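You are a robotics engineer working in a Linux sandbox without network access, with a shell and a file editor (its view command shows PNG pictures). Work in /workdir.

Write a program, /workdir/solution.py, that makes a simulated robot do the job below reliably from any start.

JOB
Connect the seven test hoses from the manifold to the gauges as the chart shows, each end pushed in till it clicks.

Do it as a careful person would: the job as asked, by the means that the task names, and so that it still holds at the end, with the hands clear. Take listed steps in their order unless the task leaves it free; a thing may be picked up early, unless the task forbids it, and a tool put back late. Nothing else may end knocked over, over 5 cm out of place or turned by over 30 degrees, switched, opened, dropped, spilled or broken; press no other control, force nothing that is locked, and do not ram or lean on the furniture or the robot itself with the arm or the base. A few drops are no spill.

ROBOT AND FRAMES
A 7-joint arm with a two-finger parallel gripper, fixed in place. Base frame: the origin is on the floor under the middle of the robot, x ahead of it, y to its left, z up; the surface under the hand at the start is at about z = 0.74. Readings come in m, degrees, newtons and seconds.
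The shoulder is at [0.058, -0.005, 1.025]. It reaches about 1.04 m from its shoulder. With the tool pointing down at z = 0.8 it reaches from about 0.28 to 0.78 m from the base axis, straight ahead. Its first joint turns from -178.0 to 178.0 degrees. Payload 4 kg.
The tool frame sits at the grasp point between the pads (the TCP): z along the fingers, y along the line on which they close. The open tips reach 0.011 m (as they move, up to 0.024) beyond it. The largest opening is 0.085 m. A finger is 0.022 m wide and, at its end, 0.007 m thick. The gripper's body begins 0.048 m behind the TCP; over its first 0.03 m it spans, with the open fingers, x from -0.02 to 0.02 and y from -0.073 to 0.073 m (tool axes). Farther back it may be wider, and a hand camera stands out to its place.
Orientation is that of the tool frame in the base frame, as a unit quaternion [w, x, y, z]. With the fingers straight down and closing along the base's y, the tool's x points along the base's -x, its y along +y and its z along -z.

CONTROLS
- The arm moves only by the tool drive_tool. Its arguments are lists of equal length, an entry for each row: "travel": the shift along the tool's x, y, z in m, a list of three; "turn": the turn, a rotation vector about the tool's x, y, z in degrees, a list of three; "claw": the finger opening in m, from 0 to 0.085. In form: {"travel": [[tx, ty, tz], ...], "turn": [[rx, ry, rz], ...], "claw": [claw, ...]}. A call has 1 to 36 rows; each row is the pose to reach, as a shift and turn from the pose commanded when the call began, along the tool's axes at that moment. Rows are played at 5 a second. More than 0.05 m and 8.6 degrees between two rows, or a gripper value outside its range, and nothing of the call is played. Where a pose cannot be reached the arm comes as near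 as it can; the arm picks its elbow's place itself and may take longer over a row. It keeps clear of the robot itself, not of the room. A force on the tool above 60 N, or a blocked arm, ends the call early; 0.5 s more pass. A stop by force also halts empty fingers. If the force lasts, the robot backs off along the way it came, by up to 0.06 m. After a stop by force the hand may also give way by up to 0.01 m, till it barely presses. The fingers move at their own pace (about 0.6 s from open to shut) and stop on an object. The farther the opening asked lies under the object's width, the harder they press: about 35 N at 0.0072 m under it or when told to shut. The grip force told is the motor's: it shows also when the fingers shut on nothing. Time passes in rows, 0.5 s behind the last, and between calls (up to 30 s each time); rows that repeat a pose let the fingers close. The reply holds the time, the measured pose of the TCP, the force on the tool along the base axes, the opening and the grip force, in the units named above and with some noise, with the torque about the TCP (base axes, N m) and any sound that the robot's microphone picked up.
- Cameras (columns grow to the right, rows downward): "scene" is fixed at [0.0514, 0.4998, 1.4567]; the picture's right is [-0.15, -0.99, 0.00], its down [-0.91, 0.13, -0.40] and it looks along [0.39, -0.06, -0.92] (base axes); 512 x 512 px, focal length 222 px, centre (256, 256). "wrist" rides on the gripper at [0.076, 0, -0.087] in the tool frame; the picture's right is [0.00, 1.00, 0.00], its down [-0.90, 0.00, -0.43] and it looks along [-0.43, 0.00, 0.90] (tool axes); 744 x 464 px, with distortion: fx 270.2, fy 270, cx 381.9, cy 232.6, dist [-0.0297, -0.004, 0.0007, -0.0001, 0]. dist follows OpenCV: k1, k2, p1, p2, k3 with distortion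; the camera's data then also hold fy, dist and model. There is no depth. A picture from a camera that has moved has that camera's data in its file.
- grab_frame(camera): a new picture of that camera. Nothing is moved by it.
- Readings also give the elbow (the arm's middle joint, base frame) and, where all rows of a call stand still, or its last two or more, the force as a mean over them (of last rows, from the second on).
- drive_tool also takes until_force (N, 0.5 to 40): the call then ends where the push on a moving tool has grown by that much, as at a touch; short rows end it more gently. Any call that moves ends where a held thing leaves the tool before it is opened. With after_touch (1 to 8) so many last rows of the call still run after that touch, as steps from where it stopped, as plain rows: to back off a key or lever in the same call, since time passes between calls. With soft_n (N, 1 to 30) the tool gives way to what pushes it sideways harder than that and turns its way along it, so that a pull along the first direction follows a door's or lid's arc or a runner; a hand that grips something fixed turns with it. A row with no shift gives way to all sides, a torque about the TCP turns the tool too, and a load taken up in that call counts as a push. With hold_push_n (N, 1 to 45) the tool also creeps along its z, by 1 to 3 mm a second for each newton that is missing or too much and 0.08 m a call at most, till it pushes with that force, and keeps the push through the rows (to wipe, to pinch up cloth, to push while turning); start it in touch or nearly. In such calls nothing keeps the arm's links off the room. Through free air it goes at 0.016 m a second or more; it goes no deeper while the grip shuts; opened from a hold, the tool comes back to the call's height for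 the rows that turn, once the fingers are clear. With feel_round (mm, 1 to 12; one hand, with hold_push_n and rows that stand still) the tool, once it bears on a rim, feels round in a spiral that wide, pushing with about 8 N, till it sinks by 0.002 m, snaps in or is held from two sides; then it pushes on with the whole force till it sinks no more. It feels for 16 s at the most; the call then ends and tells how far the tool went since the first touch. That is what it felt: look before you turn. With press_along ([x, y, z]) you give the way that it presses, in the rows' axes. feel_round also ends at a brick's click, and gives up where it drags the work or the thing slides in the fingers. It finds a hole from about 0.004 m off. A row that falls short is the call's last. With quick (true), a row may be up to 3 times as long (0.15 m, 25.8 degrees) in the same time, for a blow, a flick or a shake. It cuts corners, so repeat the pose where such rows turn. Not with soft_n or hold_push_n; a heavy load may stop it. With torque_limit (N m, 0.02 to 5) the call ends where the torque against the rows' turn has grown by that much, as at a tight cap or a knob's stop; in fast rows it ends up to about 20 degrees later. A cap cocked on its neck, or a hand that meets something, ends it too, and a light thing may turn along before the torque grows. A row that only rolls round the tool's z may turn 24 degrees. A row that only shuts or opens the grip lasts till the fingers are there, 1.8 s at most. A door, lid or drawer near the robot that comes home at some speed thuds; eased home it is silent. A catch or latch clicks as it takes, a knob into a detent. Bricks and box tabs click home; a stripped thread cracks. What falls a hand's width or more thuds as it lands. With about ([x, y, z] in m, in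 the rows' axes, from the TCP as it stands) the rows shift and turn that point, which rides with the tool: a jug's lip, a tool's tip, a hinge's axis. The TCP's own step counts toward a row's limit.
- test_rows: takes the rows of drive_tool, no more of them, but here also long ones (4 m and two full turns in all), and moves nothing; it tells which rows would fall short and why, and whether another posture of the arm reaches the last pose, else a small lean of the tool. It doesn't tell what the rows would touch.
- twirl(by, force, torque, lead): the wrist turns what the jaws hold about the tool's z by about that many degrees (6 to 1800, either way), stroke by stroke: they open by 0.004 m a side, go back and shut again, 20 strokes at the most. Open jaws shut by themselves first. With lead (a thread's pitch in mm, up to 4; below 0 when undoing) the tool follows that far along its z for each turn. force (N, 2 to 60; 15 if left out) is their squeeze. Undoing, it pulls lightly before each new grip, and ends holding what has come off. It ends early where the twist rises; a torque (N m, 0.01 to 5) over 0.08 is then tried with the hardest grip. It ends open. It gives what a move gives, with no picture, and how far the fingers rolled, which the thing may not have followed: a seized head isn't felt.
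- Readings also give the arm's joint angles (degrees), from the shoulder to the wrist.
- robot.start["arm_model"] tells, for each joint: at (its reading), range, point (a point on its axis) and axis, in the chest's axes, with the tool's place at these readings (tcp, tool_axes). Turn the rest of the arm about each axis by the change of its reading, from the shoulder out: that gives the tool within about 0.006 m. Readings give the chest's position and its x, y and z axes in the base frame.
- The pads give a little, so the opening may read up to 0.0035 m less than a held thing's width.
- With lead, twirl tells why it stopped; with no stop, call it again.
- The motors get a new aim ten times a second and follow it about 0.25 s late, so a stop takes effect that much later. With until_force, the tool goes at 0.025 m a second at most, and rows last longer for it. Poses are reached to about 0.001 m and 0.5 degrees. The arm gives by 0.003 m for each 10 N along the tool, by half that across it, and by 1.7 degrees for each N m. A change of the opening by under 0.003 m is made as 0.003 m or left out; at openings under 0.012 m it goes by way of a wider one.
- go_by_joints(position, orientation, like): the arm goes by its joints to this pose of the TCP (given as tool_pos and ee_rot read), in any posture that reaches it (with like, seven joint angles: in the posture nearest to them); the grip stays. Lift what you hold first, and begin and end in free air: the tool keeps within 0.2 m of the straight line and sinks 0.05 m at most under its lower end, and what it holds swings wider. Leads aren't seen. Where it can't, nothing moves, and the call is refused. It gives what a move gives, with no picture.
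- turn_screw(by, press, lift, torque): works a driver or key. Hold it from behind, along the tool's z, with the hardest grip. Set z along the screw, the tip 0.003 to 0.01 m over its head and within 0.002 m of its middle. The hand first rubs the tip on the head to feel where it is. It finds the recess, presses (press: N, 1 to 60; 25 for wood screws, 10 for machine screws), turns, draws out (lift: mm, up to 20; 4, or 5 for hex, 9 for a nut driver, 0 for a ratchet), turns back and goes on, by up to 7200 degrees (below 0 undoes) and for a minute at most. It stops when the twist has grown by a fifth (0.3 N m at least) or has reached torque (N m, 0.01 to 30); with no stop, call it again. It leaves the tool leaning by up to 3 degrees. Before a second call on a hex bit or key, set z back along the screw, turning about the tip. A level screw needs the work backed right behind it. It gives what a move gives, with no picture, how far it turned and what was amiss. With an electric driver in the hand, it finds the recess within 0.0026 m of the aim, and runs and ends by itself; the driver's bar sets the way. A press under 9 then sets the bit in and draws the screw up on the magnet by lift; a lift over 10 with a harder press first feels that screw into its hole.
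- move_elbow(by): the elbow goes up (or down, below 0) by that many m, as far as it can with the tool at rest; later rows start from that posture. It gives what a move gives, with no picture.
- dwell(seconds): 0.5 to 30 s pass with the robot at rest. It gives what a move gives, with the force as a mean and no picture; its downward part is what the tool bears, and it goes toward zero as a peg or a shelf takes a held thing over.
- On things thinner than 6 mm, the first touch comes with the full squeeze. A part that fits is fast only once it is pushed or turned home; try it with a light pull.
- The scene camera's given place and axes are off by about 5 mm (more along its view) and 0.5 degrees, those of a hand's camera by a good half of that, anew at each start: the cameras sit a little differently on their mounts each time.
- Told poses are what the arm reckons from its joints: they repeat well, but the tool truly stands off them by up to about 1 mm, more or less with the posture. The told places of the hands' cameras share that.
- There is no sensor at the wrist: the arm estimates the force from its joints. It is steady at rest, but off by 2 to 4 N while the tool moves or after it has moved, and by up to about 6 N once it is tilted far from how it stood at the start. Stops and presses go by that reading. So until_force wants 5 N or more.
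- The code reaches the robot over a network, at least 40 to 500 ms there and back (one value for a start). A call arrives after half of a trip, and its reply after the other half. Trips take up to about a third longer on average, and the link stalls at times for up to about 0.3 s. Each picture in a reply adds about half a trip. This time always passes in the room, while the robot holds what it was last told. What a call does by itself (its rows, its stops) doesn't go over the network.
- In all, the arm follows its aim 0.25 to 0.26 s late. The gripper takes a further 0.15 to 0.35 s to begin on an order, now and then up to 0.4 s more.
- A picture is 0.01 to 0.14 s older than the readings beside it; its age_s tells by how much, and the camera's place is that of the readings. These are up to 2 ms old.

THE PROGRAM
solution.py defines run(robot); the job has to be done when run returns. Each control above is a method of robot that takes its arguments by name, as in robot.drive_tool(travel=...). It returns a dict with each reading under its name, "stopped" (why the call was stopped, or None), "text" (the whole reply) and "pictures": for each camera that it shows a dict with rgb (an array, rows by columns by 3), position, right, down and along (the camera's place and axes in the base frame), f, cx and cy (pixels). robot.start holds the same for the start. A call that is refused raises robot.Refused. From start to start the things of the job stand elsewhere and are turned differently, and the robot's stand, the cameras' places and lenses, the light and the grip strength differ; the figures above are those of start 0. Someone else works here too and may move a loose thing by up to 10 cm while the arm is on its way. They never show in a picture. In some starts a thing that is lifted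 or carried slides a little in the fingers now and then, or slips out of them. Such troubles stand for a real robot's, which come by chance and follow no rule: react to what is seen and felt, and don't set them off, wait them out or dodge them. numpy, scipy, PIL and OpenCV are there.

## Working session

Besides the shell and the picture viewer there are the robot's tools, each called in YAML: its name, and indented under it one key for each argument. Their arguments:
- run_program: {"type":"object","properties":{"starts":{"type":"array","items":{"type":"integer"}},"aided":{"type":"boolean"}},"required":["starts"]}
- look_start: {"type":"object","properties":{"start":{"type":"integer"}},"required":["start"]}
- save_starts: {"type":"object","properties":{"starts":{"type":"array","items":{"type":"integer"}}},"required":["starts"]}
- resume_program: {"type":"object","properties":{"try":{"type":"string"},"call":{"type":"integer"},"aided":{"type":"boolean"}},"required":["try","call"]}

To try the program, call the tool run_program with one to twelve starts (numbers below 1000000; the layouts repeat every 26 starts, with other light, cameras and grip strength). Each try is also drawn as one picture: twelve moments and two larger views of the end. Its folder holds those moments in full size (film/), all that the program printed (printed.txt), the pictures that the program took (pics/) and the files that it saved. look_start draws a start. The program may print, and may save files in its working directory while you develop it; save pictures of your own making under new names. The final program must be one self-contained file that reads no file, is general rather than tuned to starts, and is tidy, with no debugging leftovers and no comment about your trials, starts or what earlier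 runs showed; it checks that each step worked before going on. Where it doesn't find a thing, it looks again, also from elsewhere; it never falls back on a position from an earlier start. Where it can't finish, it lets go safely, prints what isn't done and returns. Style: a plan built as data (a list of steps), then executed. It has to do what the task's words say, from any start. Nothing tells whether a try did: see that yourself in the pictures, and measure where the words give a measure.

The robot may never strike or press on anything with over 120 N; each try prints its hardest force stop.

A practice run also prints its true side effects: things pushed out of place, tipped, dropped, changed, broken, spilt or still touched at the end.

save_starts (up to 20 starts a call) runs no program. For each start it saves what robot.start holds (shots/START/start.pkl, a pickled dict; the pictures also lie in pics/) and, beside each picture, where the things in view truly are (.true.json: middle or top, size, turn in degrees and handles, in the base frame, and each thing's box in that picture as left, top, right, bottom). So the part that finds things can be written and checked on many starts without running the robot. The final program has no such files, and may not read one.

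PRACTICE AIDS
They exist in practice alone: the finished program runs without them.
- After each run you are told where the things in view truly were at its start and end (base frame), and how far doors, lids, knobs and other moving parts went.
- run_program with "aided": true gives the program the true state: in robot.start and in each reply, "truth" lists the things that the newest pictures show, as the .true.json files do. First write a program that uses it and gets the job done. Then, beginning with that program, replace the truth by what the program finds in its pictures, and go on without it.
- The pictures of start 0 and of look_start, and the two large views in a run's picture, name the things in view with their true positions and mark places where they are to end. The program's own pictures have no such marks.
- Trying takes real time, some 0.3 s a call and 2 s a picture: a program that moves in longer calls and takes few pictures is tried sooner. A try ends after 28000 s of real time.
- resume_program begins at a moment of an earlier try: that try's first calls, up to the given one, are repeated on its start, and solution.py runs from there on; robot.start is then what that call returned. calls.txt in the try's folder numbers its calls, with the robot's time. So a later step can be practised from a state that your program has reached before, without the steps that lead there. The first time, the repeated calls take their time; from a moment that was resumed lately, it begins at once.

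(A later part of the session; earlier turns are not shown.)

```bash
cd /workdir && cat src/i_hands.py
```

```text
# ---------------------------------------------------------------- handling hoses

# A handle is a plug, or a stretch of hose at some length along it.
Choice = namedtuple("Choice", "cost handle grasp along")
# A stop is a place (bench frame) for the held handle, or for the tip that hangs from it.
Stop = namedtuple("Stop", "place hanging pause", defaults=(False, 0))
LANE = -0.08
# The grasps that are weighed up, as choices for each field with the best one first.
PLUG_GRASPS = Grasp(np.radians([56, 66, 45, 35, 20, 10, 0, -10]),
                    np.radians([0, -8, 8, -16, 16, -30, 30, -45, 45, -60, 60, -90, 90, -120, 120, -150, 150, 180]),
                    (0, -0.0012), (0.028, 0.023), [1])
HOSE_GRASPS = Grasp(np.radians([0, 20, -20, 40, -40]), np.radians([0, -30, 30]),
                    (0.014, 0.006, -0.001), (0.045, 0.028, 0.018), [1, -1])


def hose_needed(ferrule, plug):
    """The length of hose that joins an upright ferrule to a held plug without a sharp bend."""
    span = plug.centre - 0.055 * plug.way - (ferrule + 0.03 * UP)
    bends = np.arccos(np.clip([unit(span)[..., 2], dot(unit(span), plug.way)], -1, 1))
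    return np.linalg.norm(span, axis=-1) + 0.06 + 0.006 * (bends ** 2).sum(0)


class Handler:
    """Picks hoses up, carries them and lays them down."""

    def __init__(self, mover):
        self.arm, self.mover, self.random = mover.arm, mover, mover.random
        self.colour = self.held = self.along = None
        self.curl, self.far_part = 0.0, None

    @property
    def room(self):
        return self.mover.room

    @property
    def bench(self):
        return self.room.bench

    @property
    def anchor(self):
        """The port in which the other end of the held hose is seated, or None."""
        return next(iter(self.room.anchors(self.colour)), None)

    def grasp_costs(self, poses, claw, hoses):
        """What speaks against coming down to tool poses and shutting the fingers there."""
        cost = np.full(len(poses.p), np.inf)
        fits = (self.room.gaps(poses, claw, [])[0] > 0.0005) & (self.mover.reach(poses) < 0.73) & (poses.R[:, 2, 2] < -0.3)
        if fits.any():
            poses = pick_out(poses, fits)
            stages = [(0, claw), (0, claw - 0.01), (0.012, claw), (0.03, claw), (0.06, claw)]
            solid, fingers, body = np.min([self.room.gaps(shifted(poses, rise * UP), opening, hoses)
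                                           for rise, opening in stages], 0)
            strain = np.maximum(*(self.mover.postures(shifted(poses, rise * UP))[1] for rise in (0, 0.06)))
            cost[fits] = (np.where(solid > 0.0005, strain, np.inf) + 500 * over(0.004, fingers) + 100 * over(0.005, body)
                          + 3 * abs(poses.R[:, 2, 1]))
        return cost

    def best_grasp(self, colour, handle, along):
        options = PLUG_GRASPS if along is None else HOSE_GRASPS
        hoses = self.room.others(colour) + [without(self.room.hoses[colour], handle)]
        choices = []
        for claw in options.claw:
            grasps = Grasp(*combinations(*options._replace(claw=claw)))
            steep = np.interp(np.degrees(grasps.tilt), [20, 35, 45], [1.2, 0.6, 0]) * (along is None)
            cost = (self.grasp_costs(grasp_pose(handle, grasps), claw, hoses) + 0.8 * abs(grasps.tilt - options.tilt[0]) + steep
                    + (250 if along is None else 50) * (options.depth[0] - grasps.depth) + 0.5 * np.log(options.claw[0] / claw))
            k = cost.argmin()
            choices.append(Choice(cost[k], handle, Grasp(*(values[k] for values in grasps)), along))
        return self.cheapest(choices, 0)

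    def cheapest(self, choices, chance):
        """The best of the choices; by chance another one gets its turn."""
        return min(choices, key=lambda choice: choice.cost + chance * self.random.random(),
                   default=Choice(np.inf, None, None, None))

    def plug_grasp(self, colour, chance):
        """The best grasp on a free plug of a hose."""
        return self.cheapest([self.best_grasp(colour, settled(plug), None) for plug in self.room.hoses[colour].plugs], chance)

    def hose_grasp(self, colour, chance):
        """The best grasp on a well seen stretch of the hose itself."""
        hose, choices = self.room.hoses[colour], []
        points, ways = hose.points.copy(), unit(np.gradient(hose.points, axis=0))
        points[:, 2] = np.maximum(points[:, 2], TABLE + 0.003)
        first, wanted = (23, 0.19) if self.room.anchors(colour) else (6, 0.26)
        for k in range(first, len(points) - 6, 3):
            if hose.seen[k - 2:k + 3].min() > 0.3 and hose.seen[:k].mean() > 0.3:
                choice = self.best_grasp(colour, Plug(points[k], ways[k], 0), HOSE_LENGTH * k / (len(points) - 1))
                doubt = 2 * over(0.7, hose.seen[k - 4:k + 5].mean())
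                choices.append(choice._replace(cost=choice.cost + 8 * abs(choice.along - wanted) + doubt))
        return self.cheapest(choices, chance)

    def pick(self, colour, choice, pictures):
        """Shut the fingers on a hose as chosen, after a last look at it."""
        arm, (_, handle, grasp, along) = self.arm, choice
        self.mover.travel(shifted(grasp_pose(handle, grasp), 0.06 * UP))
        picture = arm.look()
        arm.aim = picture.tool
        if along is None:
            handle = fit_plug(pictures + [picture], colour, handle, 0.5, 300)
            in_view = picture.shows(picture.project(handle.centre + np.outer([-0.03, 0, 0.02], handle.way))).all()
            if in_view and fit_plug([picture], colour, handle, 0.15).score < 0.55 * handle.score:
                raise Setback(f"the {colour} plug is no longer where it was")
            handle = settled(handle)
        pose = grasp_pose(handle, grasp)
        pose = shifted(pose, over(0.0005, self.room.gaps(stacked([pose]), grasp.claw, [])[0][0]) * UP)
        arm.move(shifted(pose, 0.025 * UP), claw=grasp.claw)
        if arm.feel(-(0.025 if along is None else 0.027) * UP, 8, 0.004) and arm.pose.p[2] > pose.p[2] + 0.002:
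            raise Setback("the fingers came down on something")
        held = in_tool(handle, arm.pose)
        arm.move(claw=0.003 if along is not None and self.room.anchors(colour) else 0, rest=1)
        least, most = (0.0125, 0.0195) if along is None else (0.0015, 0.006)
        if not least < arm.opening < most or arm.reply["grip_force"] < 1.5:
            self.room.misses.append(handle.centre)
            raise Setback(f"the fingers did not get hold of the {colour} hose")
        self.colour, self.held, self.along = colour, held, along
        points, _, _ = hose = self.room.hoses[colour]
        self.curl = np.clip((points.mean(0) - handle.centre) @ pose.R[:, 1] / 0.018, -1, 1)
        far = points[::-1] if np.linalg.norm(points[0] - handle.centre) < np.linalg.norm(points[-1] - handle.centre) else points
        self.far_part = Hose(far[:16], None, without(hose, handle).plugs)

    def resting_place(self, length, aside=False):
        """Where the held handle can lie flat with a length of hose behind it, and the hand has room around it."""
        arm, bench, room = self.arm, self.bench, self.room
        hoses, here = room.others(self.colour) + [self.far_part], at_height(in_base(self.held, arm.pose).centre, 0.0075)
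        radius, bearing = combinations(np.linspace(0.14, 0.8, 14) ** 2, np.radians(np.arange(0, 360, 15)))
        spots = np.vstack([here, here + radius[:, None] * heading(bearing)])
        turns = np.radians(np.arange(0, 360, 15)) + np.arctan2(arm.pose.R[0, 1], -arm.pose.R[1, 1])
        plugs = Plug(*np.broadcast_arrays(spots, heading(turns)[:, None]), 1)
        lines = plugs.centre[:, :, None] + np.linspace(0.02, -length, 12)[:, None] * plugs.way[:, :, None]
        x, y, _ = np.moveaxis(bench.local(lines), -1, 0)
        cost = (50 * over(0.012 + 0.12 * length, hose_gap(lines, hoses)).mean(2) + 40 * over(TABLE_EDGE + 0.05, y).max(2)
                + (2 if aside else 5) * np.linalg.norm(spots - here, axis=1) + aside * 15 * over(0.06, y).mean(2))
        cost[((abs(x) < 0.2) & (y > -0.05) | (abs(x) > 0.46) | (y < TABLE_EDGE + 0.02) | (y > 0.23)).any(2)] = np.inf
        if self.anchor is not None:
            root = room.ferrule(self.anchor)
            hoses.append(guessed(np.linspace(root, root + 0.05 * UP, 10)))
            span = (plugs.centre - root) * [1, 1, 0]
            cost += (60 * over(0.15, np.linalg.norm(span, axis=2)) + 150 * over(hose_needed(root, plugs), 0.29)
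                     + 4 * over(0.5, dot(unit(span), plugs.way)))
        taking, laying = grasp_pose(plugs, SQUARE), holding(self.held, tip_of(plugs) + 0.012 * UP, plugs.way, UP)
        cost[(self.mover.reach(laying) > 0.71) | (abs(self.mover.reach(taking) - 0.485) > 0.225)] = np.inf
        body = taking.p[:, :, None] + np.array([[0, 0, -0.07], [0, 0, -0.14], [0, 0, -0.21]]) @ np.swapaxes(taking.R, 2, 3)
        cost += 100 * over(0.047, np.minimum(room.solid_gap(body), hose_gap(body, hoses) + 0.01)).max(2)
        best = np.repeat(np.arange(len(turns)), 10), np.argsort(cost, axis=1)[:, :10].ravel()
        taking, laying = pick_out(taking, best), pick_out(laying, best)
        cost = (cost[best] + self.grasp_costs(laying, 0.024, hoses) + 0.5 * abs(self.mover.postures(laying)[0] - arm.posture).max(1)
                + self.grasp_costs(taking, 0.024, hoses).clip(0, 2 if aside else np.inf))
        if not np.isfinite(cost.min()):
            raise Setback("there is no place to lay a hose down")
        return Plug(plugs.centre[best][cost.argmin()], plugs.way[best][cost.argmin()], 1)

    def hanging_tip(self, axes):
        """Where the far tip of a lifted hose hangs, from the TCP."""
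        centre, way = axes @ self.held.centre, axes @ self.held.way
        if self.along is not None:
            return centre - self.tail() * UP
        under = unit(axes[..., 2] - way * dot(axes[..., 2], way)[:, None])
        back = 0.055 + 0.035 * np.minimum(np.linalg.norm(way[:, :2], axis=1, keepdims=True), 0.7)
        return centre + back * unit((under - way) * [1, 1, 0]) - (0.348 + 0.06 * way[:, 2:]) * UP

    def tail(self):
        """How much of a loose hose hangs from the fingers when they lift it."""
        return HOSE_LENGTH if self.along is None else 0.02 + max(HOSE_LENGTH - self.along, self.along)

    def stop_poses(self, stop, axes, count=70):
        """Poses for a stop with the hand turned about as given, their postures and what speaks against them."""
        room, random, place = self.room, self.random, self.bench.world(stop.place)
        size = np.linspace(0, 1, count)[:, None]
        axes = Rotation.from_rotvec(0.5 * size * random.normal(0, 1, (count, 3))).as_matrix() @ axes
        stray = size * random.normal(0, 0.05, (count, 1)) * self.mover.inward(place) * (stop.place[2] > 0.02 and not stop.pause)
        poses = Pose(place + stray - (self.hanging_tip(axes) if stop.hanging else axes @ self.held.centre), axes)
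        taut = 0
        if self.anchor is not None:
            lead, root = (self.along or HOSE_LENGTH + 0.02) - 0.03, room.ferrule(self.anchor)
            span = poses.p + axes @ self.held.centre - root
            poses = shifted(poses, -over(np.linalg.norm(span, axis=1, keepdims=True), lead - 0.015) * unit(span))
            taut = 60 * over(hose_needed(root, in_base(self.held, poses)), lead - 0.035)
        q, strain = self.mover.postures(poses)
        solid, *soft = room.gaps(poses, self.arm.opening, room.others(self.colour))
        return poses, q, (strain + taut + 30 * np.linalg.norm(stray, axis=1) + 60 * over(0.02, np.min(soft, 0))
                          + 6 * over(axes[:, 2, 2], -0.55) + np.where(solid < 0.008, np.inf, 0))

    def carry(self, stops, goal):
        """Go by way of the stops to a pose, turning the hand on the way as arm and hose allow."""
        arm, last = self.arm, (stacked([goal]), *self.mover.postures(stacked([goal])))
        shares = np.minimum(np.linspace(0, 1, len(stops) + 1)[1:, None] * len(stops) / max(len(stops) - 2, 1), 1)
        turns = arm.joints.forward(arm.posture + shares * (last[1][0] - arm.posture))[1]
        layers = [self.stop_poses(stop, axes) for stop, axes in zip(stops, turns)] + [last]
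        totals, before, ways = np.zeros(1), arm.posture[None], [[]]
        for (_, q, cost), stop in zip(layers, [Stop(None), *stops]):
            steps = totals + np.square(q[:, None] - before) @ [1, 1, 1, 1, 1, 2, 0.5] * (1 + 3 * stop.pause)
            totals, before = steps.min(1) + cost, q
            ways = [ways[parent] + [k] for k, parent in enumerate(steps.argmin(1))]
        if not np.isfinite(totals.min()):
            raise Setback("there is no way to carry a hose")
        for (poses, q, _), k, stop in zip(layers, ways[totals.argmin()], [*stops, Stop(None)]):
            arm.swing(pick_out(poses, k), q[k])
            if stop.pause:
                arm.wait(stop.pause)
            if arm.opening < 0.001:
                raise Setback("a hose slipped out of the fingers")

    def place_of(self, pose):
        return self.bench.local(in_base(self.held, pose).centre)

    def landing_stops(self, landing):
        """Stops that lift the hose till it hangs, lead it around the fixtures and set its far tip on a spot."""
        x, y, z = self.place_of(self.arm.pose)
        stops = [Stop([x, y, max(z, 0.6 * self.tail())])]
        corners = [[np.sign(x) * max(abs(x), 0.25) if y > -0.05 else x, max(y, LANE)], landing[:2]]
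        if corners[0][0] * landing[0] < 0.21 * abs(corners[0][0]):
            corners[1:1] = [[np.clip(u, -0.24, 0.24), LANE] for u, v in corners if v > -0.05]
        path = [np.array(corners[0])]
        for corner in corners[1:]:
            path += list(np.linspace(path[-1], corner, int(np.linalg.norm(corner - path[-1]) / 0.18) + 2)[1:])
        stops += [Stop([*point, 0.035], True) for point in path[:-1]]
        return stops + [Stop([*landing[:2], 0.025], True, 2.5), Stop([*landing[:2], -0.02], True)]

    def arching_stops(self, end):
        """Stops that lead the held end of a seated hose between a place and the space above the seated end."""
        root = self.bench.local(self.bench.ports[self.anchor])
        if abs(end[0]) < 0.19 and end[1] > -0.03:
            return [Stop([*end[:2], 0.2]), Stop([*(0.35 * root + 0.65 * end)[:2], 0.275]), Stop([root[0], -0.02, 0.295])]
        return [Stop([(0.2 * root + 0.8 * end)[0], end[1] if end[1] > 0 else min(end[1], LANE), 0.16]),
                Stop([(0.6 * root + 0.4 * end)[0], min(end[1], -0.06) if end[1] < 0 else 0, 0.26])]

    def carry_to(self, goal, landing):
        """Carry the held handle to a pose. The far end of a loose hose is left at the landing (bench frame)."""
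        here, there = self.place_of(self.arm.pose), self.place_of(goal)
        if self.anchor is not None:
            return self.carry(self.arching_stops(here) + self.arching_stops(there)[::-1], goal)
        middle = 0.6 * there + 0.4 * landing
        self.far_part = guessed(at_height(self.bench.world(landing), 0.008)[None])
        self.carry(self.landing_stops(landing) + [Stop([*middle[:2], 0.4 * self.tail() + 0.6 * there[2]])], goal)

    def lay_down(self, aside):
        """Lay the held handle down where it can be taken well: near by, or with the whole hose aside for later."""
        arm, room = self.arm, self.room
        arm.move(shifted(arm.aim, 0.035 * UP))
        whole = self.anchor is None and (aside or self.along is not None)
        length = 0.8 * self.tail() if whole else 0.06
        plug = self.resting_place(length, aside)
        above = holding(self.held, tip_of(plug) + 0.03 * UP, plug.way, UP)
        if whole or np.linalg.norm(above.p - arm.aim.p) > 0.22:
            self.carry_to(above, self.bench.local(plug.centre - max(length, 0.15) * plug.way))
        else:
            self.mover.travel(above, self.colour)
        arm.feel(-0.03 * UP, 6, 0.005)
        room.hoses[self.colour] = (guessed(curve(self.far_part.points[0], 0, plug.centre, -0.1 * plug.way))
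                                   if self.anchor is None else trailing(room.ferrule(self.anchor), plug.centre))
        self.let_go(0.024)
        arm.move(shifted(arm.aim, 0.06 * UP))

    def combing_line(self):
        """Where the hand can slide over the table away from the seated end of the held hose: a pose and a shift."""
        bench, room, root = self.bench, self.room, self.room.ferrule(self.anchor)
        near, bearing, skew = combinations([0.06, 0.08, 0.11, 0.14, 0.18], np.radians(np.arange(0, 360, 10)),
                                           np.radians(np.arange(-75, 76, 15)))
        starts = at_height(root, FINGERTIP + 0.0015) + near[:, None] * heading(bearing)
        shifts = at_height(root, FINGERTIP + 0.0015) + 0.255 * heading(bearing + skew) - starts
        axes = tilted(np.sign(self.held.way[0]) * unit(shifts), np.zeros(len(near)))
        ends = bench.local(starts + shifts)
        cost = (40 * over(np.hypot(near, 0.11) + 0.04, self.along) + 50 * over(LANE, ends[:, 1])
                + 40 * over(0.06, hose_gap(starts + shifts, room.others(self.colour))) + abs(skew))
        cost[(abs(ends[:, 0]) < 0.22) & (ends[:, 1] > -0.06) | (ends[:, 1] > 0.18)] = np.inf
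        for share in np.linspace(0, 1, 5):
            cost[room.solid_gap(starts + share * shifts) < 0.025] = np.inf
        best = np.argsort(cost)[:60]
        cost = cost[best] + np.max([self.grasp_costs(Pose(starts[best] + share * shifts[best], axes[best]), 0.012,
                                                     room.others(self.colour)) for share in (0, 0.3, 0.6, 1)], 0)
        if not np.isfinite(cost.min()):
            raise Setback("there is no room to draw a hose out")
        k = best[cost.argmin()]
        return Pose(starts[k], axes[k]), shifts[k]

    def comb(self):
        """Let a hose that is seated at one end run through the fingers, which draws its free plug out onto the table."""
        arm, root = self.arm, self.room.ferrule(self.anchor)
        start, shift = self.combing_line()
        here, there = self.place_of(arm.pose), self.place_of(start)
        self.carry([Stop([*place[:2], 0.2]) for place in (here, there)], shifted(start, 0.05 * UP))
        arm.feel(-0.053 * UP, 8, 0.005)
        arm.move(shifted(arm.aim, 0.0015 * UP), claw=0.009, rest=2)
        arm.feel(shift, 12, 0.01)
        self.room.hoses[self.colour] = trailing(root, at_height(arm.pose.p, 0.008))
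        self.let_go()
        arm.move(shifted(arm.aim, 0.08 * UP))

    def give_up(self):
        """Open the fingers on a hose that cannot be laid down, and note where it is to be looked for."""
        below = at_height(self.arm.pose.p, 0)
        self.room.hoses[self.colour] = (guessed(below + 0.07 * heading(np.linspace(0, 2 * np.pi, 40))) if self.anchor is None
                                        else trailing(self.room.ferrule(self.anchor), below))
        self.let_go()

    def let_go(self, claw=READY):
        self.colour = self.held = self.along = None
        self.arm.move(claw=claw, rest=1)
```

```bash
cd /workdir && cat src/j_plugger.py src/k_job.py
```

```text
# ---------------------------------------------------------------- plugging in

# How the hand is set off while it pushes, in mm along its lean and beside it.
WIGGLE = ((0, 0), (2.5, 0), (-2.5, 0), (0, 1.5), (0, -1.5), (4.5, 0), (-4.5, 0))


class Plugger(Handler):
    """Brings held plugs into ports and pushes them home."""

    def __init__(self, mover):
        super().__init__(mover)
        self.squints = [0.0]

    @property
    def leans(self):
        return heading(self.bench.yaw + np.radians(np.arange(80, 281, 10)))

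    def lean_costs(self, port, leans, holds):
        """What speaks against the hand leaning these ways at a port, for a plug that it holds as given."""
        room, top, hoses = self.room, self.bench.ports[port], self.room.others(self.colour)
        cost, gaps = np.zeros(len(leans)), []
        for held, depth in ((holds, 0.007), (holds, -0.05), (pushing_grip(), 0.012)):
            poses = holding(held, top - depth * UP, -UP, leans)
            cost = np.maximum(cost, self.mover.postures(poses)[1])
            gaps.append(room.gaps(poses, 0.02, hoses))
        solid, fingers, body = np.min(gaps, 0)
        sight = top + 0.02 * UP + np.linspace(0.03, 0.12, 10)[:, None, None] * (leans + 0.3 * UP)
        hidden = over(0.008, np.minimum(room.solid_gap(sight), hose_gap(sight, hoses))).max(0)
        return cost + 600 * over(0.004, solid) + 200 * over(0.005, fingers) + 70 * over(0.02, body) + 200 * hidden

    def holds_well(self, slack):
        """Whether the hand holds a plug so that it has about as much room at the ports as with the best hold."""
        if self.along is not None or self.held.way[2] < np.cos(np.radians(57)):
            return False
        best = Plug(PAD, np.array([np.cos(SQUARE.tilt), 0, np.sin(SQUARE.tilt)]), 1)
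        now, at_best = (min(self.lean_costs(port, self.leans, holds).min() for port in ENDS[self.colour] if port != self.anchor)
                        for holds in (self.held, best))
        return now < at_best + slack

    def spot_costs(self, spots):
        """What speaks against a free plug coming to rest at spots on the bench."""
        x, y, _ = np.moveaxis(self.bench.local(spots), -1, 0)
        cost = (np.minimum(250 * over(TABLE_EDGE + 0.025, y), 10) + ((abs(x) < 0.19) & (y > -0.045)) * (1.5 + 2 * (y > 0.15))
                + 40 * over(0.04, hose_gap(spots, self.room.others(self.colour)))
                + 30 * over(abs(np.linalg.norm(spots[..., :2], axis=-1) - 0.52), 0.2))
        for port in self.room.seated:
            cost += 60 * over(0.045, np.linalg.norm((spots - self.bench.ports[port])[..., :2], axis=-1))
        return cost

    def landing_costs(self, port, leans, ways):
        """For each lean at a port and each way from it, what speaks against leaving the hose's free plug that way.

        The hose springs toward the side to which it curls, and pulls its plug along by an amount that is not known.
        """
        root = at_height(self.bench.ports[port], 0.008)
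        drifts = 0.3 * self.curl + (0.6 - 0.2 * abs(self.curl)) * np.linspace(-1, 1, 4)
        cost = np.mean([self.spot_costs(root + radius * unit(ways + drift * np.cross(leans, UP)[:, None]))
                        for radius in (0.135, 0.18, 0.23) for drift in drifts], 0)
        x, y, _ = self.bench.local(root + 0.22 * ways).T
        lines = root + np.linspace(0.02, 0.18, 20)[:, None] * ways[:, None]
        for hose in self.room.others(self.colour):
            cost += 0.7 * (hose_gap(lines, [guessed(at_height(hose.points, 0.008))]).min(1) < 0.006)
        cost += 2 * over(leans @ ways.T, -0.3)
        return cost + np.where((abs(x) < 0.215) & (y > -0.065) | (y < TABLE_EDGE + 0.04) | (y > 0.17), np.inf, 0)

    def approach(self):
        """The port for the held plug, the way the hand leans there, and where a loose far end is left (bench frame)."""
        bench, options = self.bench, []
        leans, ways = self.leans, heading(np.radians(np.arange(0, 360, 5)))
        for port in ENDS[self.colour]:
            cost = self.lean_costs(port, leans, self.held)
            if cost.min() > 15 and port != self.anchor:
                raise Setback(f"the hand has no room at port {PORTS[port]}")
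            if self.anchor is None:
                spots = bench.local(bench.ports[port] + 0.22 * ways)
                cost = (cost[:, None] - cost.min() + self.landing_costs(port, leans, ways)
                        + np.linalg.norm(spots - self.place_of(self.arm.pose), axis=1) + (port >= 7) * 0.2 * (4 - abs(port - 10)))
                k, way = np.unravel_index(cost.argmin(), cost.shape)
                options.append((cost.min(), port, leans[k], spots[way]))
            elif port != self.anchor:
                cost += 1.5 * over(leans @ unit(bench.ports[self.anchor] - bench.ports[port]), 0)
                options.append((cost.min(), port, leans[cost.argmin()], None))
        return min(options, key=lambda option: option[0])[1:]

    def port_shift(self, picture, port, lean):
        """How far a port lies off its reckoned place, going by the empty ports that show beside the plug."""
        ports, side, shifts = self.bench.ports, np.cross(UP, lean), []
        for k in np.flatnonzero(np.linalg.norm(ports - ports[port], axis=1) < 0.05):
            uv = None if k in self.room.seated else spot_port(picture, ports[k], 0.004)
            if uv is not None:
                ray = picture.rays(uv)[0]
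                shift = picture.position - ports[k] + ray * (ports[k] - picture.position)[2] / ray[2]
                shifts += [shift] * bool(abs(shift @ side) < 0.002)
        if not shifts:
            return np.median(self.squints) * side
        shift = np.mean(shifts, 0)
        self.squints.append(shift @ side)
        return (shift @ side) * side + 0.3 * (shift @ lean) * lean

    def line_up(self, port, lean, known, play):
        """See how the plug sits in the fingers over a port. Gives the place to aim its tip at."""
        arm, top = self.arm, self.bench.ports[port]
        arm.move(holding(known, top + 0.012 * UP, -UP, lean), step=0.015, rest=2)
        picture = arm.look()
        arm.aim = picture.tool
        self.held = fit_held(picture, known, play)
        if arm.opening < 0.0125:
            raise Setback("the plug is no longer held well")
        return top + self.port_shift(picture, port, lean)

    def depth(self, port):
        return (self.bench.ports[port] - tip_of(in_base(self.held, self.arm.pose)))[2]

    def sweep(self, top, lean, way):
        """Push a hose that lies across a port aside with the plug's nose."""
        arm = self.arm
        arm.move(shifted(arm.aim, 0.006 * UP), holding(self.held, top + 0.014 * way + 0.011 * UP, -UP, lean), step=0.005)
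        arm.feel(-0.0092 * UP, 5, 0.002)
        arm.feel(-0.021 * way, 8, 0.004)

    def enter(self, port, lean):
        """Feel for the hole with the plug's tip, always at the likeliest spot that is left."""
        arm, known, side, step = self.arm, self.held, np.cross(UP, lean), 0.00025
        spots = lattice(np.zeros(3), lean, side, 0.007, 0.004, step)
        for play in (0.3, 1.5):
            top = self.line_up(port, lean, known, play)
            belief = (1 + ((spots @ lean / 0.0016) ** 2 + (spots @ side / 0.0005) ** 2) / 3) ** -2.5
            arm.move(holding(self.held, top + 0.007 * UP, -UP, lean), step=0.005, degrees=4)
            for attempt in range(10):
                spot = spots.reshape(-1, 3)[ndimage.gaussian_filter(belief, 0.0006 / step).argmax()]
                rise = over(self.depth(port), -0.002)
                arm.move(shifted(arm.aim, rise * UP), holding(self.held, top + spot + (rise - self.depth(port)) * UP, -UP, lean), rest=1)
                arm.feel((self.depth(port) - 0.006) * UP, 5, 0.0012)
                if 0.0008 < self.depth(port) < 0.003:
                    arm.feel(-0.004 * UP, 8, 0.001)
                if self.depth(port) > 0.0028:
                    found = arm.aim.R.T @ (top + spot - self.bench.ports[port])
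                    self.held = self.held._replace(centre=self.held.centre - found)
                    return
                if self.depth(port) < -0.0028:
                    self.sweep(top, lean, unit((-1) ** attempt * lean + (-1) ** (attempt // 2) * 0.4 * side))
                else:
                    belief *= 1 - 0.9 * np.exp(-0.5 * (np.linalg.norm(spots - spot, axis=-1) / 0.0008) ** 4)
            arm.move(shifted(arm.aim, 0.006 * UP))
        raise Setback(f"the plug did not find port {PORTS[port]}")

    def push(self, port, lean, force, enough=np.inf):
        """Press the held plug down a port till it clicks or is deep enough. Tells whether it clicked.

        The hand is kept over the port against the arm's give. Where the plug binds, the hand is set off
        in turn to all sides, first against the side to which it strayed.
        """
        arm, clicks = self.arm, self.arm.clicks
        line = holding(self.held, self.bench.ports[port] - self.depth(port) * UP, -UP, lean)
        arm.move(line, degrees=2, rest=2)
        unloaded, sunk, drift, stage = arm.force[2], 0.0, np.zeros(3), 0
        offsets = np.zeros((len(WIGGLE), 3))
        for _ in range(10 + 3 * len(WIGGLE)):
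            load, astray = arm.force[2] - unloaded, (line.p - arm.pose.p) * [1, 1, 0]
            if arm.clicks > clicks or self.depth(port) > enough + 0.002:
                break
            if load > force - 2 and np.linalg.norm(astray + offsets[stage]) < 0.001:
                if stage == 0:
                    offsets = 0.001 * np.array(WIGGLE) @ [np.copysign(1, drift @ lean) * lean, np.cross(UP, lean)]
                stage += 1
                if stage == len(WIGGLE) or self.depth(port) > enough:
                    break
            deeper = np.clip((force - load) / 2000, -0.002, 0.004)
            drift = (drift + 0.8 * (astray + offsets[stage])) * (1 + deeper / sunk * 0.5 if sunk > 0.005 else 1)
            sunk += deeper
            try:
                arm.move(shifted(line, drift - sunk * UP), step=0.003, rest=2)
            except Setback:
                if arm.clicks == clicks:
                    raise
        arm.move(shifted(line, (arm.pose.p - line.p) * UP), step=0.008)
        return arm.clicks > clicks

    def seat(self, port, lean):
        """Push a plug in as far as it goes easily, then take it by the ferrule and push on its shoulder."""
        arm, top = self.arm, self.bench.ports[port]
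        if self.push(port, lean, 11, 0.0055):
            return
        depth = min(self.depth(port), 0.007)
        if depth < 0.0045:
            raise Setback(f"the plug sticks at the mouth of port {PORTS[port]}")
        self.held = pushing_grip()
        for force in (22, 29):
            arm.move(claw=0.022, rest=1)
            arm.move(holding(self.held, top - depth * UP, -UP, lean), step=0.01)
            arm.move(claw=0, rest=1)
            if not 0.006 < arm.opening < 0.0125:
                raise Setback(f"the plug did not stay in port {PORTS[port]}")
            if self.push(port, lean, force):
                return
        raise Setback(f"the plug did not click in port {PORTS[port]}")

    def leave(self, lean):
        """Let go of a seated plug and draw the hand back from it."""
        self.let_go(0.022)
        ways = stacked([shifted(self.arm.aim, back * lean + 0.05 * UP) for back in (0.05, 0.035, 0.02, 0)])
        self.arm.move(pick_out(ways, (self.mover.postures(ways)[1] + np.arange(4)).argmin()))
        self.arm.move(claw=READY)

    def plug_in(self):
        room, bench, anchor = self.room, self.bench, self.anchor
        port, lean, landing = self.approach()
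        self.carry_to(holding(self.held, bench.ports[port] + 0.05 * UP, -UP, lean), landing)
        self.enter(port, lean)
        self.seat(port, lean)
        room.seated[port], room.misses = self.colour, []
        room.hoses[self.colour] = (trailing(room.ferrule(port), at_height(bench.world(landing), 0.008)) if anchor is None
                                   else arch(room.ferrule(anchor), room.ferrule(port)))
        self.leave(lean)


# ---------------------------------------------------------------- the job

Step = namedtuple("Step", "title action tries")
ROUNDS = 3
TIME_LIMIT = 6000


def gauge_orders():
    """All orders of the hoses in which the gauges that are connected always stand in one unbroken run."""
    colours = sorted(CHART, key=lambda colour: ENDS[colour][1])
    orders = []
    for sides in product((0, -1), repeat=len(colours) - 1):
        rest = list(colours)
        orders.append(([rest.pop(side) for side in sides] + rest)[::-1])
    return orders


class Job:
    def __init__(self, robot):
        self.arm = Arm(robot)
        self.mover = Mover(self.arm)
        self.finder = Finder(self.mover)
        self.hand = Plugger(self.mover)
        self.setbacks = 0

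    @property
    def room(self):
        return self.mover.room

    def take(self, colour, bias):
        """Take a hose by a plug, or by the hose itself where that is better by more than the bias."""
        hand, pictures = self.hand, self.finder.locate(colour)
        choice = hand.plug_grasp(colour, self.setbacks)
        if choice.cost > bias:
            other = hand.hose_grasp(colour, self.setbacks)
            choice = other if other.cost + bias < choice.cost else choice
        if not np.isfinite(choice.cost):
            raise Setback(f"the {colour} hose cannot be taken")
        hand.pick(colour, choice, pictures)

    def clear_way(self, colour):
        """Lay aside the hoses that hinder this one."""
        for other in self.room.hindering(colour) if not self.room.anchors(colour) else []:
            self.take(other, 1.5 - self.setbacks)
            self.hand.lay_down(aside=True)

    def connect(self, colour, ends):
        """Push plugs of a hose home till so many of its ends are seated."""
        hand = self.hand
        for moves in range(4):
            if len(self.room.anchors(colour)) >= ends:
                return
            self.take(colour, 2.5 + 3 * moves if moves or self.setbacks % 3 < 2 else -3)
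            if hand.holds_well(1.3 + moves):
                hand.plug_in()
            elif hand.along is None or hand.anchor is None:
                hand.lay_down(aside=False)
            else:
                hand.comb()
        if len(self.room.anchors(colour)) < ends:
            raise Setback(f"no plug of the {colour} hose can be taken")

    def recover(self):
        """Get the hand free and into the open after a setback."""
        arm, hand = self.arm, self.hand
        for action in ("lay down", "open", "rise"):
            try:
                if action == "lay down" and hand.held and arm.opening > 0.006 and arm.claw == 0:
                    arm.aim = arm.pose
                    hand.lay_down(aside=False)
                elif action == "open":
                    hand.give_up() if hand.held else hand.let_go()
                elif action == "rise":
                    arm.move(shifted(arm.aim, over(TABLE + 0.13, arm.aim.p[2]) * UP))
            except Setback:
                continue

    def retire(self):
        """Take the hand up and away from the hoses."""
        if not self.mover.view(self.room.bench.world([0, -0.05, 0.45]), self.room.bench.ports, self.room.bench.ey):
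            raise Setback("there is no clear way up")

    def unconnected(self):
        return [colour for colour in CHART if not self.room or len(self.room.anchors(colour)) < 2]

    def preparation(self):
        return [Step("find the bench", self.finder.find_bench, 4),
                Step("find the hoses", partial(self.finder.survey, CHART), 2)]

    def connections(self):
        """The steps for the hoses that are left, in the order that needs the fewest of them laid aside."""
        hindering = {colour: self.room.hindering(colour) for colour in CHART}
        order = min(gauge_orders(), key=lambda order: len(
            {other for k, colour in enumerate(order) for other in hindering[colour] if other in order[k:]}))
        steps = []
        for colour in order:
            if colour in self.unconnected():
                steps += [Step(f"clear the way for the {colour} hose", partial(self.clear_way, colour), 2),
                          Step(f"plug in one end of the {colour} hose", partial(self.connect, colour, 1), 5),
                          Step(f"plug in both ends of the {colour} hose", partial(self.connect, colour, 2), 6)]
        return steps

    def perform(self, step):
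        """Try a step till it has worked. Tells whether it has."""
        for self.setbacks in range(step.tries):
            try:
                if self.arm.pops:
                    self.finder.find_pulled_plugs()
                step.action()
                return True
            except Setback as setback:
                print(f"{step.title}: {setback}")
                self.recover()
        return False


def run(robot):
    job = Job(robot)
    if all(job.perform(step) for step in job.preparation()):
        for _ in range(ROUNDS):
            plan = job.connections()
            for step in plan:
                if job.arm.reply["time"] < TIME_LIMIT:
                    job.perform(step)
            job.perform(Step("draw the hand back", job.retire, 3))
            if not job.unconnected():
                break
    for colour in job.unconnected():
        print(f"Not done: the {colour} hose does not join port {CHART[colour][0]} to gauge {CHART[colour][1]}.")
```

```bash
cd /workdir && cat dev/hooks.py dev/watches.py dev/full.py dev/fake.py lg.sh
```

```text
# ---- development hooks (not part of the final program)
import pickle as _pk, time as _tm, traceback as _tb
np.set_printoptions(suppress=True,linewidth=170,precision=4)
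LOG=[]; _TXT=open('log.txt','w'); CALLS=[0]; JOB=[None]; STEP=[0]
def log(*a):
    _TXT.write(' '.join(str(x) for x in a)+'\n'); _TXT.flush()
def plain(x):
    if isinstance(x,Picture): return ('pic',getattr(x,'index',None))
    if isinstance(x,Bench): return ('bench',x.origin[0],x.origin[1],x.yaw)
    if isinstance(x,(tuple,list)): return [plain(y) for y in x]
    if isinstance(x,dict): return {k:plain(v) for k,v in x.items()}
    if isinstance(x,np.ndarray): return x.copy()
    return x if x is None or isinstance(x,(int,float,str,set,np.generic)) else str(type(x))
def rec(kind,**k):
    LOG.append(dict(kind=kind,call=CALLS[0],**plain(k)))
def dump(): _pk.dump(LOG,open('log.pkl','wb'))
class Counted:
    def __init__(s,r): s._r=r; s.start=r.start; s.Refused=r.Refused; s.truth=None; s.time=0
    def __getattr__(s,n):
        f=getattr(s._r,n)
        def g(**k):
            CALLS[0]+=1
            try: r=f(**k)
            except s._r.Refused as e:
                log('!'+str(CALLS[0]),n,'REFUSED',str(e)[:300],LL(np.array(k.get('position',[0,0,0]))),np.round(k.get('like',[]))); raise
            if r.get('truth'): s.truth=r['truth']
            if 'joint angles' in r:
                s.time=r['time']
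                extra=[l for l in r['text'].splitlines() if l.startswith('heard') or 'reach' in l or 'short' in l]
                like=('like',[int(a) for a in k['like']]) if 'like' in k and np.abs(np.array(k['like'])-r['joint angles']).max()>12 else ''
                odd=(r['stopped'] and 'until_force' not in k) or extra
                log(('!' if odd else '')+str(CALLS[0]),n[:5],r['time'],len(k.get('travel',[])),'q',[int(a) for a in r['joint angles']],LL(np.array(r['tool_pos'])),'F',r.get('mean force',r['wrist_force']),'o',r['opening'],r['grip_force'],r['stopped'] or '',extra or '',like)
                LOG.append(dict(kind='move',call=CALLS[0],n=n,time=r['time'],q=r['joint angles'],pose=tuple(read_pose(r)),F=r.get('mean force',r['wrist_force']),o=r['opening'],truth=[(t['name'],t['centre'],t.get('tilt')) for t in r.get('truth') or [] if 'hose' in t['name']]))
            return r
        return g
def LB(p): return '(%.0f %.0f %.0f)'%tuple(np.array(p)*1000)
def LL(p):
    j=JOB[0]
    return '(%.1f %.1f %.1f)'%tuple(j.mover.room.bench.local(p)*1000) if j and j.mover.room else str(p)
def PL(pl):
    b=JOB[0].mover.room.bench; w=pl.way@b.axes
    return '%s az%.0f el%.0f s%.2f'%(LL(pl.centre),np.degrees(np.arctan2(w[1],w[0])),np.degrees(np.arcsin(w[2])),pl.score)
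def HH(h): return '%s pitch %.1f yaw %.1f %.2f'%((h.centre*1000).round(1),np.degrees(np.arctan2(h.way[0],h.way[2])),np.degrees(h.way[1]),h.score)
def TT(colour,near=None,r=0.08):
    j=JOB[0]; near=j.arm.pose.p if near is None else near
    T=[t for t in (j.arm.robot.truth or []) if t['name']==f'{colour} hose plug']
    return ' '.join('T%s tilt %s'%(LL(np.array(t['centre'])),t.get('tilt')) for t in T if np.linalg.norm(t['centre']-near)<r)
_look=Arm.look
def _look2(self,camera='wrist'):
    p=_look(self,camera); p.index=CALLS[0]
    rec('pic',index=p.index,camera=camera,tool=p.tool,opening=self.opening,mount=self.mount.copy(),balance=self.balance.copy(),truth=getattr(self.robot,'truth',None),pose=self.pose)
    log(CALLS[0],'PIC',camera)
    return p
Arm.look=_look2
def state(j):
    a=j.arm; room=j.mover.room
    return dict(step=STEP[0],mount=a.mount,balance=a.balance,eyes=np.array(a.eyes),eye=a.eye,aim=a.aim,claw=a.claw,clicks=a.clicks,
      reply={k:v for k,v in a.reply.items() if k not in('pictures','truth')},bench=room and room.bench,hoses=room and room.hoses,seated=room and room.seated,colour=j.hand.colour,held=j.hand.held,along=j.hand.along,curl=j.hand.curl,far_part=j.hand.far_part,squints=list(j.hand.squints),pops=a.pops,
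      extra={k:v for k,v in vars(j).items() if isinstance(v,(int,float,list,dict,set,str))})
def un_hose(h): return Hose(h[0],h[1],[Plug(*p) for p in h[2]])
def restore(j,s):
    a=j.arm; a.mount,a.balance,a.eyes,a.eye,a.aim,a.claw,a.clicks=s['mount'],s['balance'],list(s['eyes']),Pose(*s['eye']),Pose(*s['aim']),s['claw'],s['clicks']
    a.reply=s['reply']; room=j.mover.room=Room(Bench(*s['bench'][1:]))
    room.hoses={c:un_hose(h) for c,h in s['hoses'].items()}; room.seated=dict(s['seated'])
    j.hand.along=s.get('along'); j.hand.curl=s.get('curl',0); j.hand.far_part=s.get('far_part') and un_hose(s['far_part']); j.hand.squints=list(s.get('squints',[0.0])); a.pops=s.get('pops',0); j.hand.colour=s['colour']; j.hand.held=s['held'] and Plug(*s['held']); vars(j).update(s['extra'])
def watch(name,owner=None,say=None,keep=False,before=None):
    f=getattr(owner,name) if owner else globals()[name]
    def g(*a,**k):
        b=a[1:] if owner else a
        if keep: rec('state',at=name,args=b,state=state(JOB[0]))
        if before: log('>',CALLS[0],name,before(*a,**k))
        t=_tm.process_time()
        try: r=f(*a,**k)
        except Setback as e:
            log('<',CALLS[0],name,'SETBACK',e); raise
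        t=_tm.process_time()-t
        rec(name,args=b,kw=k,result=r,cpu=t)
        if say: log('<',CALLS[0],name,'%.1fs'%t,say(r,*a,**k))
        return r
    setattr(owner,name,g) if owner else globals().__setitem__(name,g)
def GG(c): return 'none' if c.handle is None else 'cost %.1f %s tilt %.0f roll %.0f depth %.1f claw %.0f flip %d'%(c.cost,PL(c.handle),np.degrees(c.grasp.tilt),np.degrees(c.grasp.roll),c.grasp.depth*1000,c.grasp.claw*1000,c.grasp.flip)
def HO(h): return 'none' if not h else 'r%.2f '%(rating(h) if h.seen is not None else 0)+' | '.join(PL(p) for p in h.plugs)
def AZ(v):
    w=v@JOB[0].mover.room.bench.axes; return '%.0f'%np.degrees(np.arctan2(w[1],w[0]))
watch('find_hose'); watch('calibrate',say=lambda r,*a:str(r[1]*1000)); watch('follow_hose'); watch('free_ends',Finder,lambda r,s,P,c,p:' || '.join('%.2f sn%.2f %s'%(end_rating(h,s.room.ferrule(p)),h.seen.mean(),' '.join(PL(q) for q in h.plugs)) for h in r))
watch('fit_held',say=lambda r,*a:HH(r)+' from '+HH(a[1])+' '+TH(a[0].tool)+' M'+LL(in_base(r,a[0].tool).centre))
def TH(P=None):
    j=JOB[0]; P=P or j.arm.pose
    T=[t for t in (j.arm.robot.truth or []) if t['name']==f'{j.hand.colour} hose plug' and np.linalg.norm(t['centre']-P.p)<0.05]
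    return ' '.join('T%s tilt %s tool%s'%(LL(np.array(t['centre'])),t.get('tilt'),(P.R.T@(t['centre']-P.p)*1000).round(1)) for t in T)
watch('survey',Finder,lambda r,*a:''.join('\n     %s %s'%(c,HO(h)) for c,h in r.items()))
watch('locate',Finder,lambda r,s,c:'%s %d pics %s %s'%(c,len(r),HO(s.room.hoses[c]),TT(c,r=9)),keep=True)
watch('plug_grasp',Handler,lambda r,*a:GG(r),keep=True); watch('hose_grasp',Handler,lambda r,*a:GG(r)+' along %s'%r.along)
watch('pick',Handler,lambda r,s,*a:'o %.4f curl %.1f '%(s.arm.opening,s.curl)+HH(s.held)+' '+TH(),keep=True)
watch('resting_place',Handler,lambda r,s,*a:PL(r))
watch('holds_well',Plugger,lambda r,s,*a:str(r),keep=True); watch('find_pulled_plugs',Finder,lambda r,s:str(s.room.seated))
watch('lay_down',Handler,keep=True); watch('comb',Handler,keep=True); watch('combing_line',Handler,lambda r,s:LL(r[0].p)+LL(r[0].p+r[1]))
watch('approach',Plugger,lambda r,s,*a:PORTS[r[0]]+' lean '+AZ(r[1])+(' land '+LB(r[2]) if r[2] is not None else ''),keep=True)
watch('port_shift',Plugger,lambda r,s,p,k,l:'%.1f %.1f n%d'%(r@l*1000,r@np.cross(UP,l)*1000,len(s.squints)))
watch('enter',Plugger,lambda r,s,p,l:'depth %.1f '%(s.depth(p)*1000)+HH(s.held)+' '+TH(),keep=True); watch('sweep',Plugger,lambda *a:'')
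watch('push',Plugger,lambda r,s,p,*a:'%s depth %.1f '%(r,s.depth(p)*1000)+TT(s.colour))
watch('carry',Handler,before=lambda s,stops,*a:' '.join(LB(t.place)+'h'*t.hanging for t in stops)); watch('connections',Job,lambda r,s:str({c:s.room.hindering(c) for c in CHART if s.room.hindering(c)})+' '+' '.join(t.title.split()[-2] for t in r[::3]))
watch('seat',Plugger,keep=True); watch('leave',Plugger,keep=True); watch('recover',Job,lambda *a:'',keep=True)
_perform=Job.perform
def _perform2(self,step):
    rec('state',at='step',args=[step.title],state=state(self)); dump()
    log('=====',CALLS[0],'t=%.0f'%self.arm.robot.time,step.title)
    ok=_perform(self,step); STEP[0]+=1
    if not ok: log('===== FAILED',step.title)
    return ok
Job.perform=_perform2
_init=Job.__init__
def _init2(self,robot):
    _init(self,robot); JOB[0]=self
Job.__init__=_init2
def print(*a): log('PRINT',*a)
def revive(robot,name,call,at=None):
    import glob,builtins
    d=f'/workdir/runs/{name}'
    L=_pk.load(open(d+'/log.pkl','rb')); s=[e for e in L if e['kind']=='state' and e['call']==call and at in(None,e['at'])][0]
    st,sight=[e for e in L if e['kind']=='origin'][0]['data']
    c=Counted(robot); c.start=st
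    j=Job.__new__(Job); mv=Arm.move; lk=Arm.look
    Arm.move=lambda *a,**k:None
    def fake_look(self,*a):
        p=Picture(st['pictures']['wrist']); p.tool=read_pose(st); p.hide_fingers(READY); return p
    Arm.look=fake_look; j.__init__(c); Arm.move=mv; Arm.look=lk
    restore(j,s['state']); CALLS[0]=call; STEP[0]=s['state']['step']; c.time=s['state']['reply']['time']
    LOG.append(dict(kind='origin',call=call,data=(st,None)))
    return j,s
def guarded(f):
    import builtins
    try: f()
    except Exception:
        log(_tb.format_exc()); builtins.print('EXC',_tb.format_exc().splitlines()[-1])
    finally:
        j=JOB[0]
        if j and j.mover.room: rec('state',at='end',args=[],state=state(j)); builtins.print('seated',len(j.mover.room.seated),'t',j.arm.robot.time,'calls',CALLS[0])
        dump()
def origin(robot):
    st={k:v for k,v in robot.start.items() if k!='truth'}; st['pictures']={'wrist':st['pictures']['wrist']}
    LOG.append(dict(kind='origin',call=0,data=(st,None)))
class Enough(Exception): pass
_p3=Job.perform
def _perform3(self,step):
    if STEP[0]>=globals().get('LIMIT',99) or self.arm.robot.time>globals().get('TMAX',9999): raise Enough()
    ok=_p3(self,step)
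    if not ok and globals().get('STOP',0): raise Enough()
    return ok
Job.perform=_perform3
_run=run
def run(robot):
    origin(robot)
    def go():
        try: _run(Counted(robot))
        except Enough: pass
    guarded(go)
# offline planner test with a kinematic stand-in for the robot; usage: fake.py RUN
import os,sys; os.makedirs('/tmp/fake'+sys.argv[1],exist_ok=True); os.chdir('/tmp/fake'+sys.argv[1])
exec(open('/workdir/dev/common.py').read())
for _f in ('hooks','watches'): exec(compile(open(f'/workdir/dev/{_f}.py').read(),_f,'exec'))
import builtins
name=sys.argv[1]; start=int(name.split('start')[1])
st=pickle.load(open(f'/workdir/shots/{start%26}/start.pkl','rb'))
class Fake:
    class Refused(Exception): pass
    def __init__(s):
        s.start=st; s.k=Kinematics(st); s.pose=read_pose(st); s.q=np.radians(st['joint angles']); s.o=0.085; s.t=0; s.heard=''; s.F=0
        pic=Picture(st['pictures']['wrist']); s.eye=Pose(s.pose.R.T@(pic.told.p-s.pose.p),s.pose.R.T@pic.told.R)
    def rep(s,short=False):
        x,y,z,w=Rotation.from_matrix(s.pose.R).as_quat(); h=s.heard; s.heard=''
        return {'time':round(s.t,1),'tool_pos':s.pose.p.tolist(),'ee_rot':[w,x,y,z],'joint angles':np.degrees(s.q).tolist(),'wrist_force':[0,0,0],'opening':s.o,'grip_force':0,'stopped':None,'text':h+('\nout of reach' if short else '')}
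    def drive_tool(s,travel,turn,claw,**k):
        s.t+=0.2*len(travel)+0.9
        s.pose=Pose(s.pose.p+s.pose.R@travel[-1],s.pose.R@Rotation.from_rotvec(turn[-1],degrees=True).as_matrix())
        q,ok=s.k.solve(s.pose.p[None],s.pose.R[None],0); s.q=q[0]
        if claw[-1]>0: s.o=claw[-1]
        elif s.o>0.0177 or s.o>0.016: s.o=0.0093 if abs(s.o-0.022)<1e-6 else 0.003 if s.thin else 0.0176
        return s.rep(not ok[0])
    def go_by_joints(s,position,orientation,like):
        w,x,y,z=orientation; s.pose=Pose(np.array(position),Rotation.from_quat([x,y,z,w]).as_matrix())
        s.t+=abs(np.radians(like)-s.q).max()/np.radians(20)+1; s.q=np.radians(like); return s.rep()
    def dwell(s,seconds): s.t+=seconds; return s.rep()
    def grab_frame(s,camera):
        d=dict(st['pictures']['wrist']); R=s.pose.R@s.eye.R; s.t+=0.5
        d.update(position=s.pose.p+s.pose.R@s.eye.p,right=R[:,0],down=R[:,1],along=R[:,2]); return {'text':'','pictures':{'wrist':d}}
fake=Fake(); job=Job(Counted(fake)); R=Run(name)
job.mover.room=Room(un_bench(R.of('survey')[0]['bench'])) if 'bench' in R.of('survey')[0] else None
if job.room is None:
    s=[e for e in R.of('state') if e['state']['hoses']][0]['state']; job.mover.room=Room(un_bench(s['bench'])); job.room.hoses={c:un_hose(h) for c,h in s['hoses'].items()}
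else:
    job.room.hoses={c:un_hose(v[0][0]) for c,v in pickle.load(open('/workdir/v/survey.pkl','rb'))[name].items()}
def find_hose(pictures,colour,bench,*a):
    h=job.room.hoses[colour]
    if not h.plugs:
        w=unit((h.points[-1]-h.points[0])*[1,1,0]); c=h.points[-1]*[1,1,0]+0.7475*UP; pts=np.linspace(c-0.025*w,c-0.25*w,57)
        h=Hose(pts,np.ones(len(pts)),[Plug(c,w,0.8),Plug(pts[-1]-0.025*w,-w,0.8)])
    return Hose(h.points,np.ones(len(h.points)),h.plugs)
def follow_hose(pictures,colour,plug,ceiling):
    h=job.room.hoses[colour]; w=unit((h.points[-1]-h.points[0])*[1,1,0])
    return Hose(h.points,np.ones(len(h.points)),[plug]+(h.plugs or [Plug(h.points[-1]*[1,1,0]+0.748*UP+0.025*w,w,0.8)]))
find_plugs=lambda *a:[]
fit_plug=lambda pictures,colour,guess,*a:guess
fit_held=lambda pictures,guess,pivot:guess._replace(score=0.7)
spot_port=lambda *a:None
Finder.refresh=lambda *a:None
_pick=Handler.pick
def pick(self,c,ch,P): fake.thin=ch.along is not None; return _pick(self,c,ch,P)
Handler.pick=pick
_push=Plugger.push
def push(self,port,lean,force,*a):
    if force>20: self.arm.move(holding(self.held,self.bench.ports[port]-0.012*UP,-UP,lean)); return True
    return _push(self,port,lean,force,*a)
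Plugger.push=push
def go():
    for step in job.connections(): job.perform(step)
guarded(go)
assert b'__main__' not in open('log.pkl','rb').read()
#!/bin/bash
# lg.sh RUN from to [width] [all]
d=/workdir/runs/$1; [ -d $d ] || d=$(ls -d /workdir/runs/$1*|tail -1)
f="PIC|^[0-9]+ (drive|go_by|dwell)"; [ -n "$5" ] && f="PIC"
awk -v a=${2:-0} -v b=${3:-99999} '{s=$0; sub(/^[^0-9]*/,"",s); if ($0!~/^PRINT|^  |FAILED/) n=s+0; if(n>=a&&n<=b) print}' $d/log.txt | grep -vE "$f" | cut -c1-${4:-190}
```

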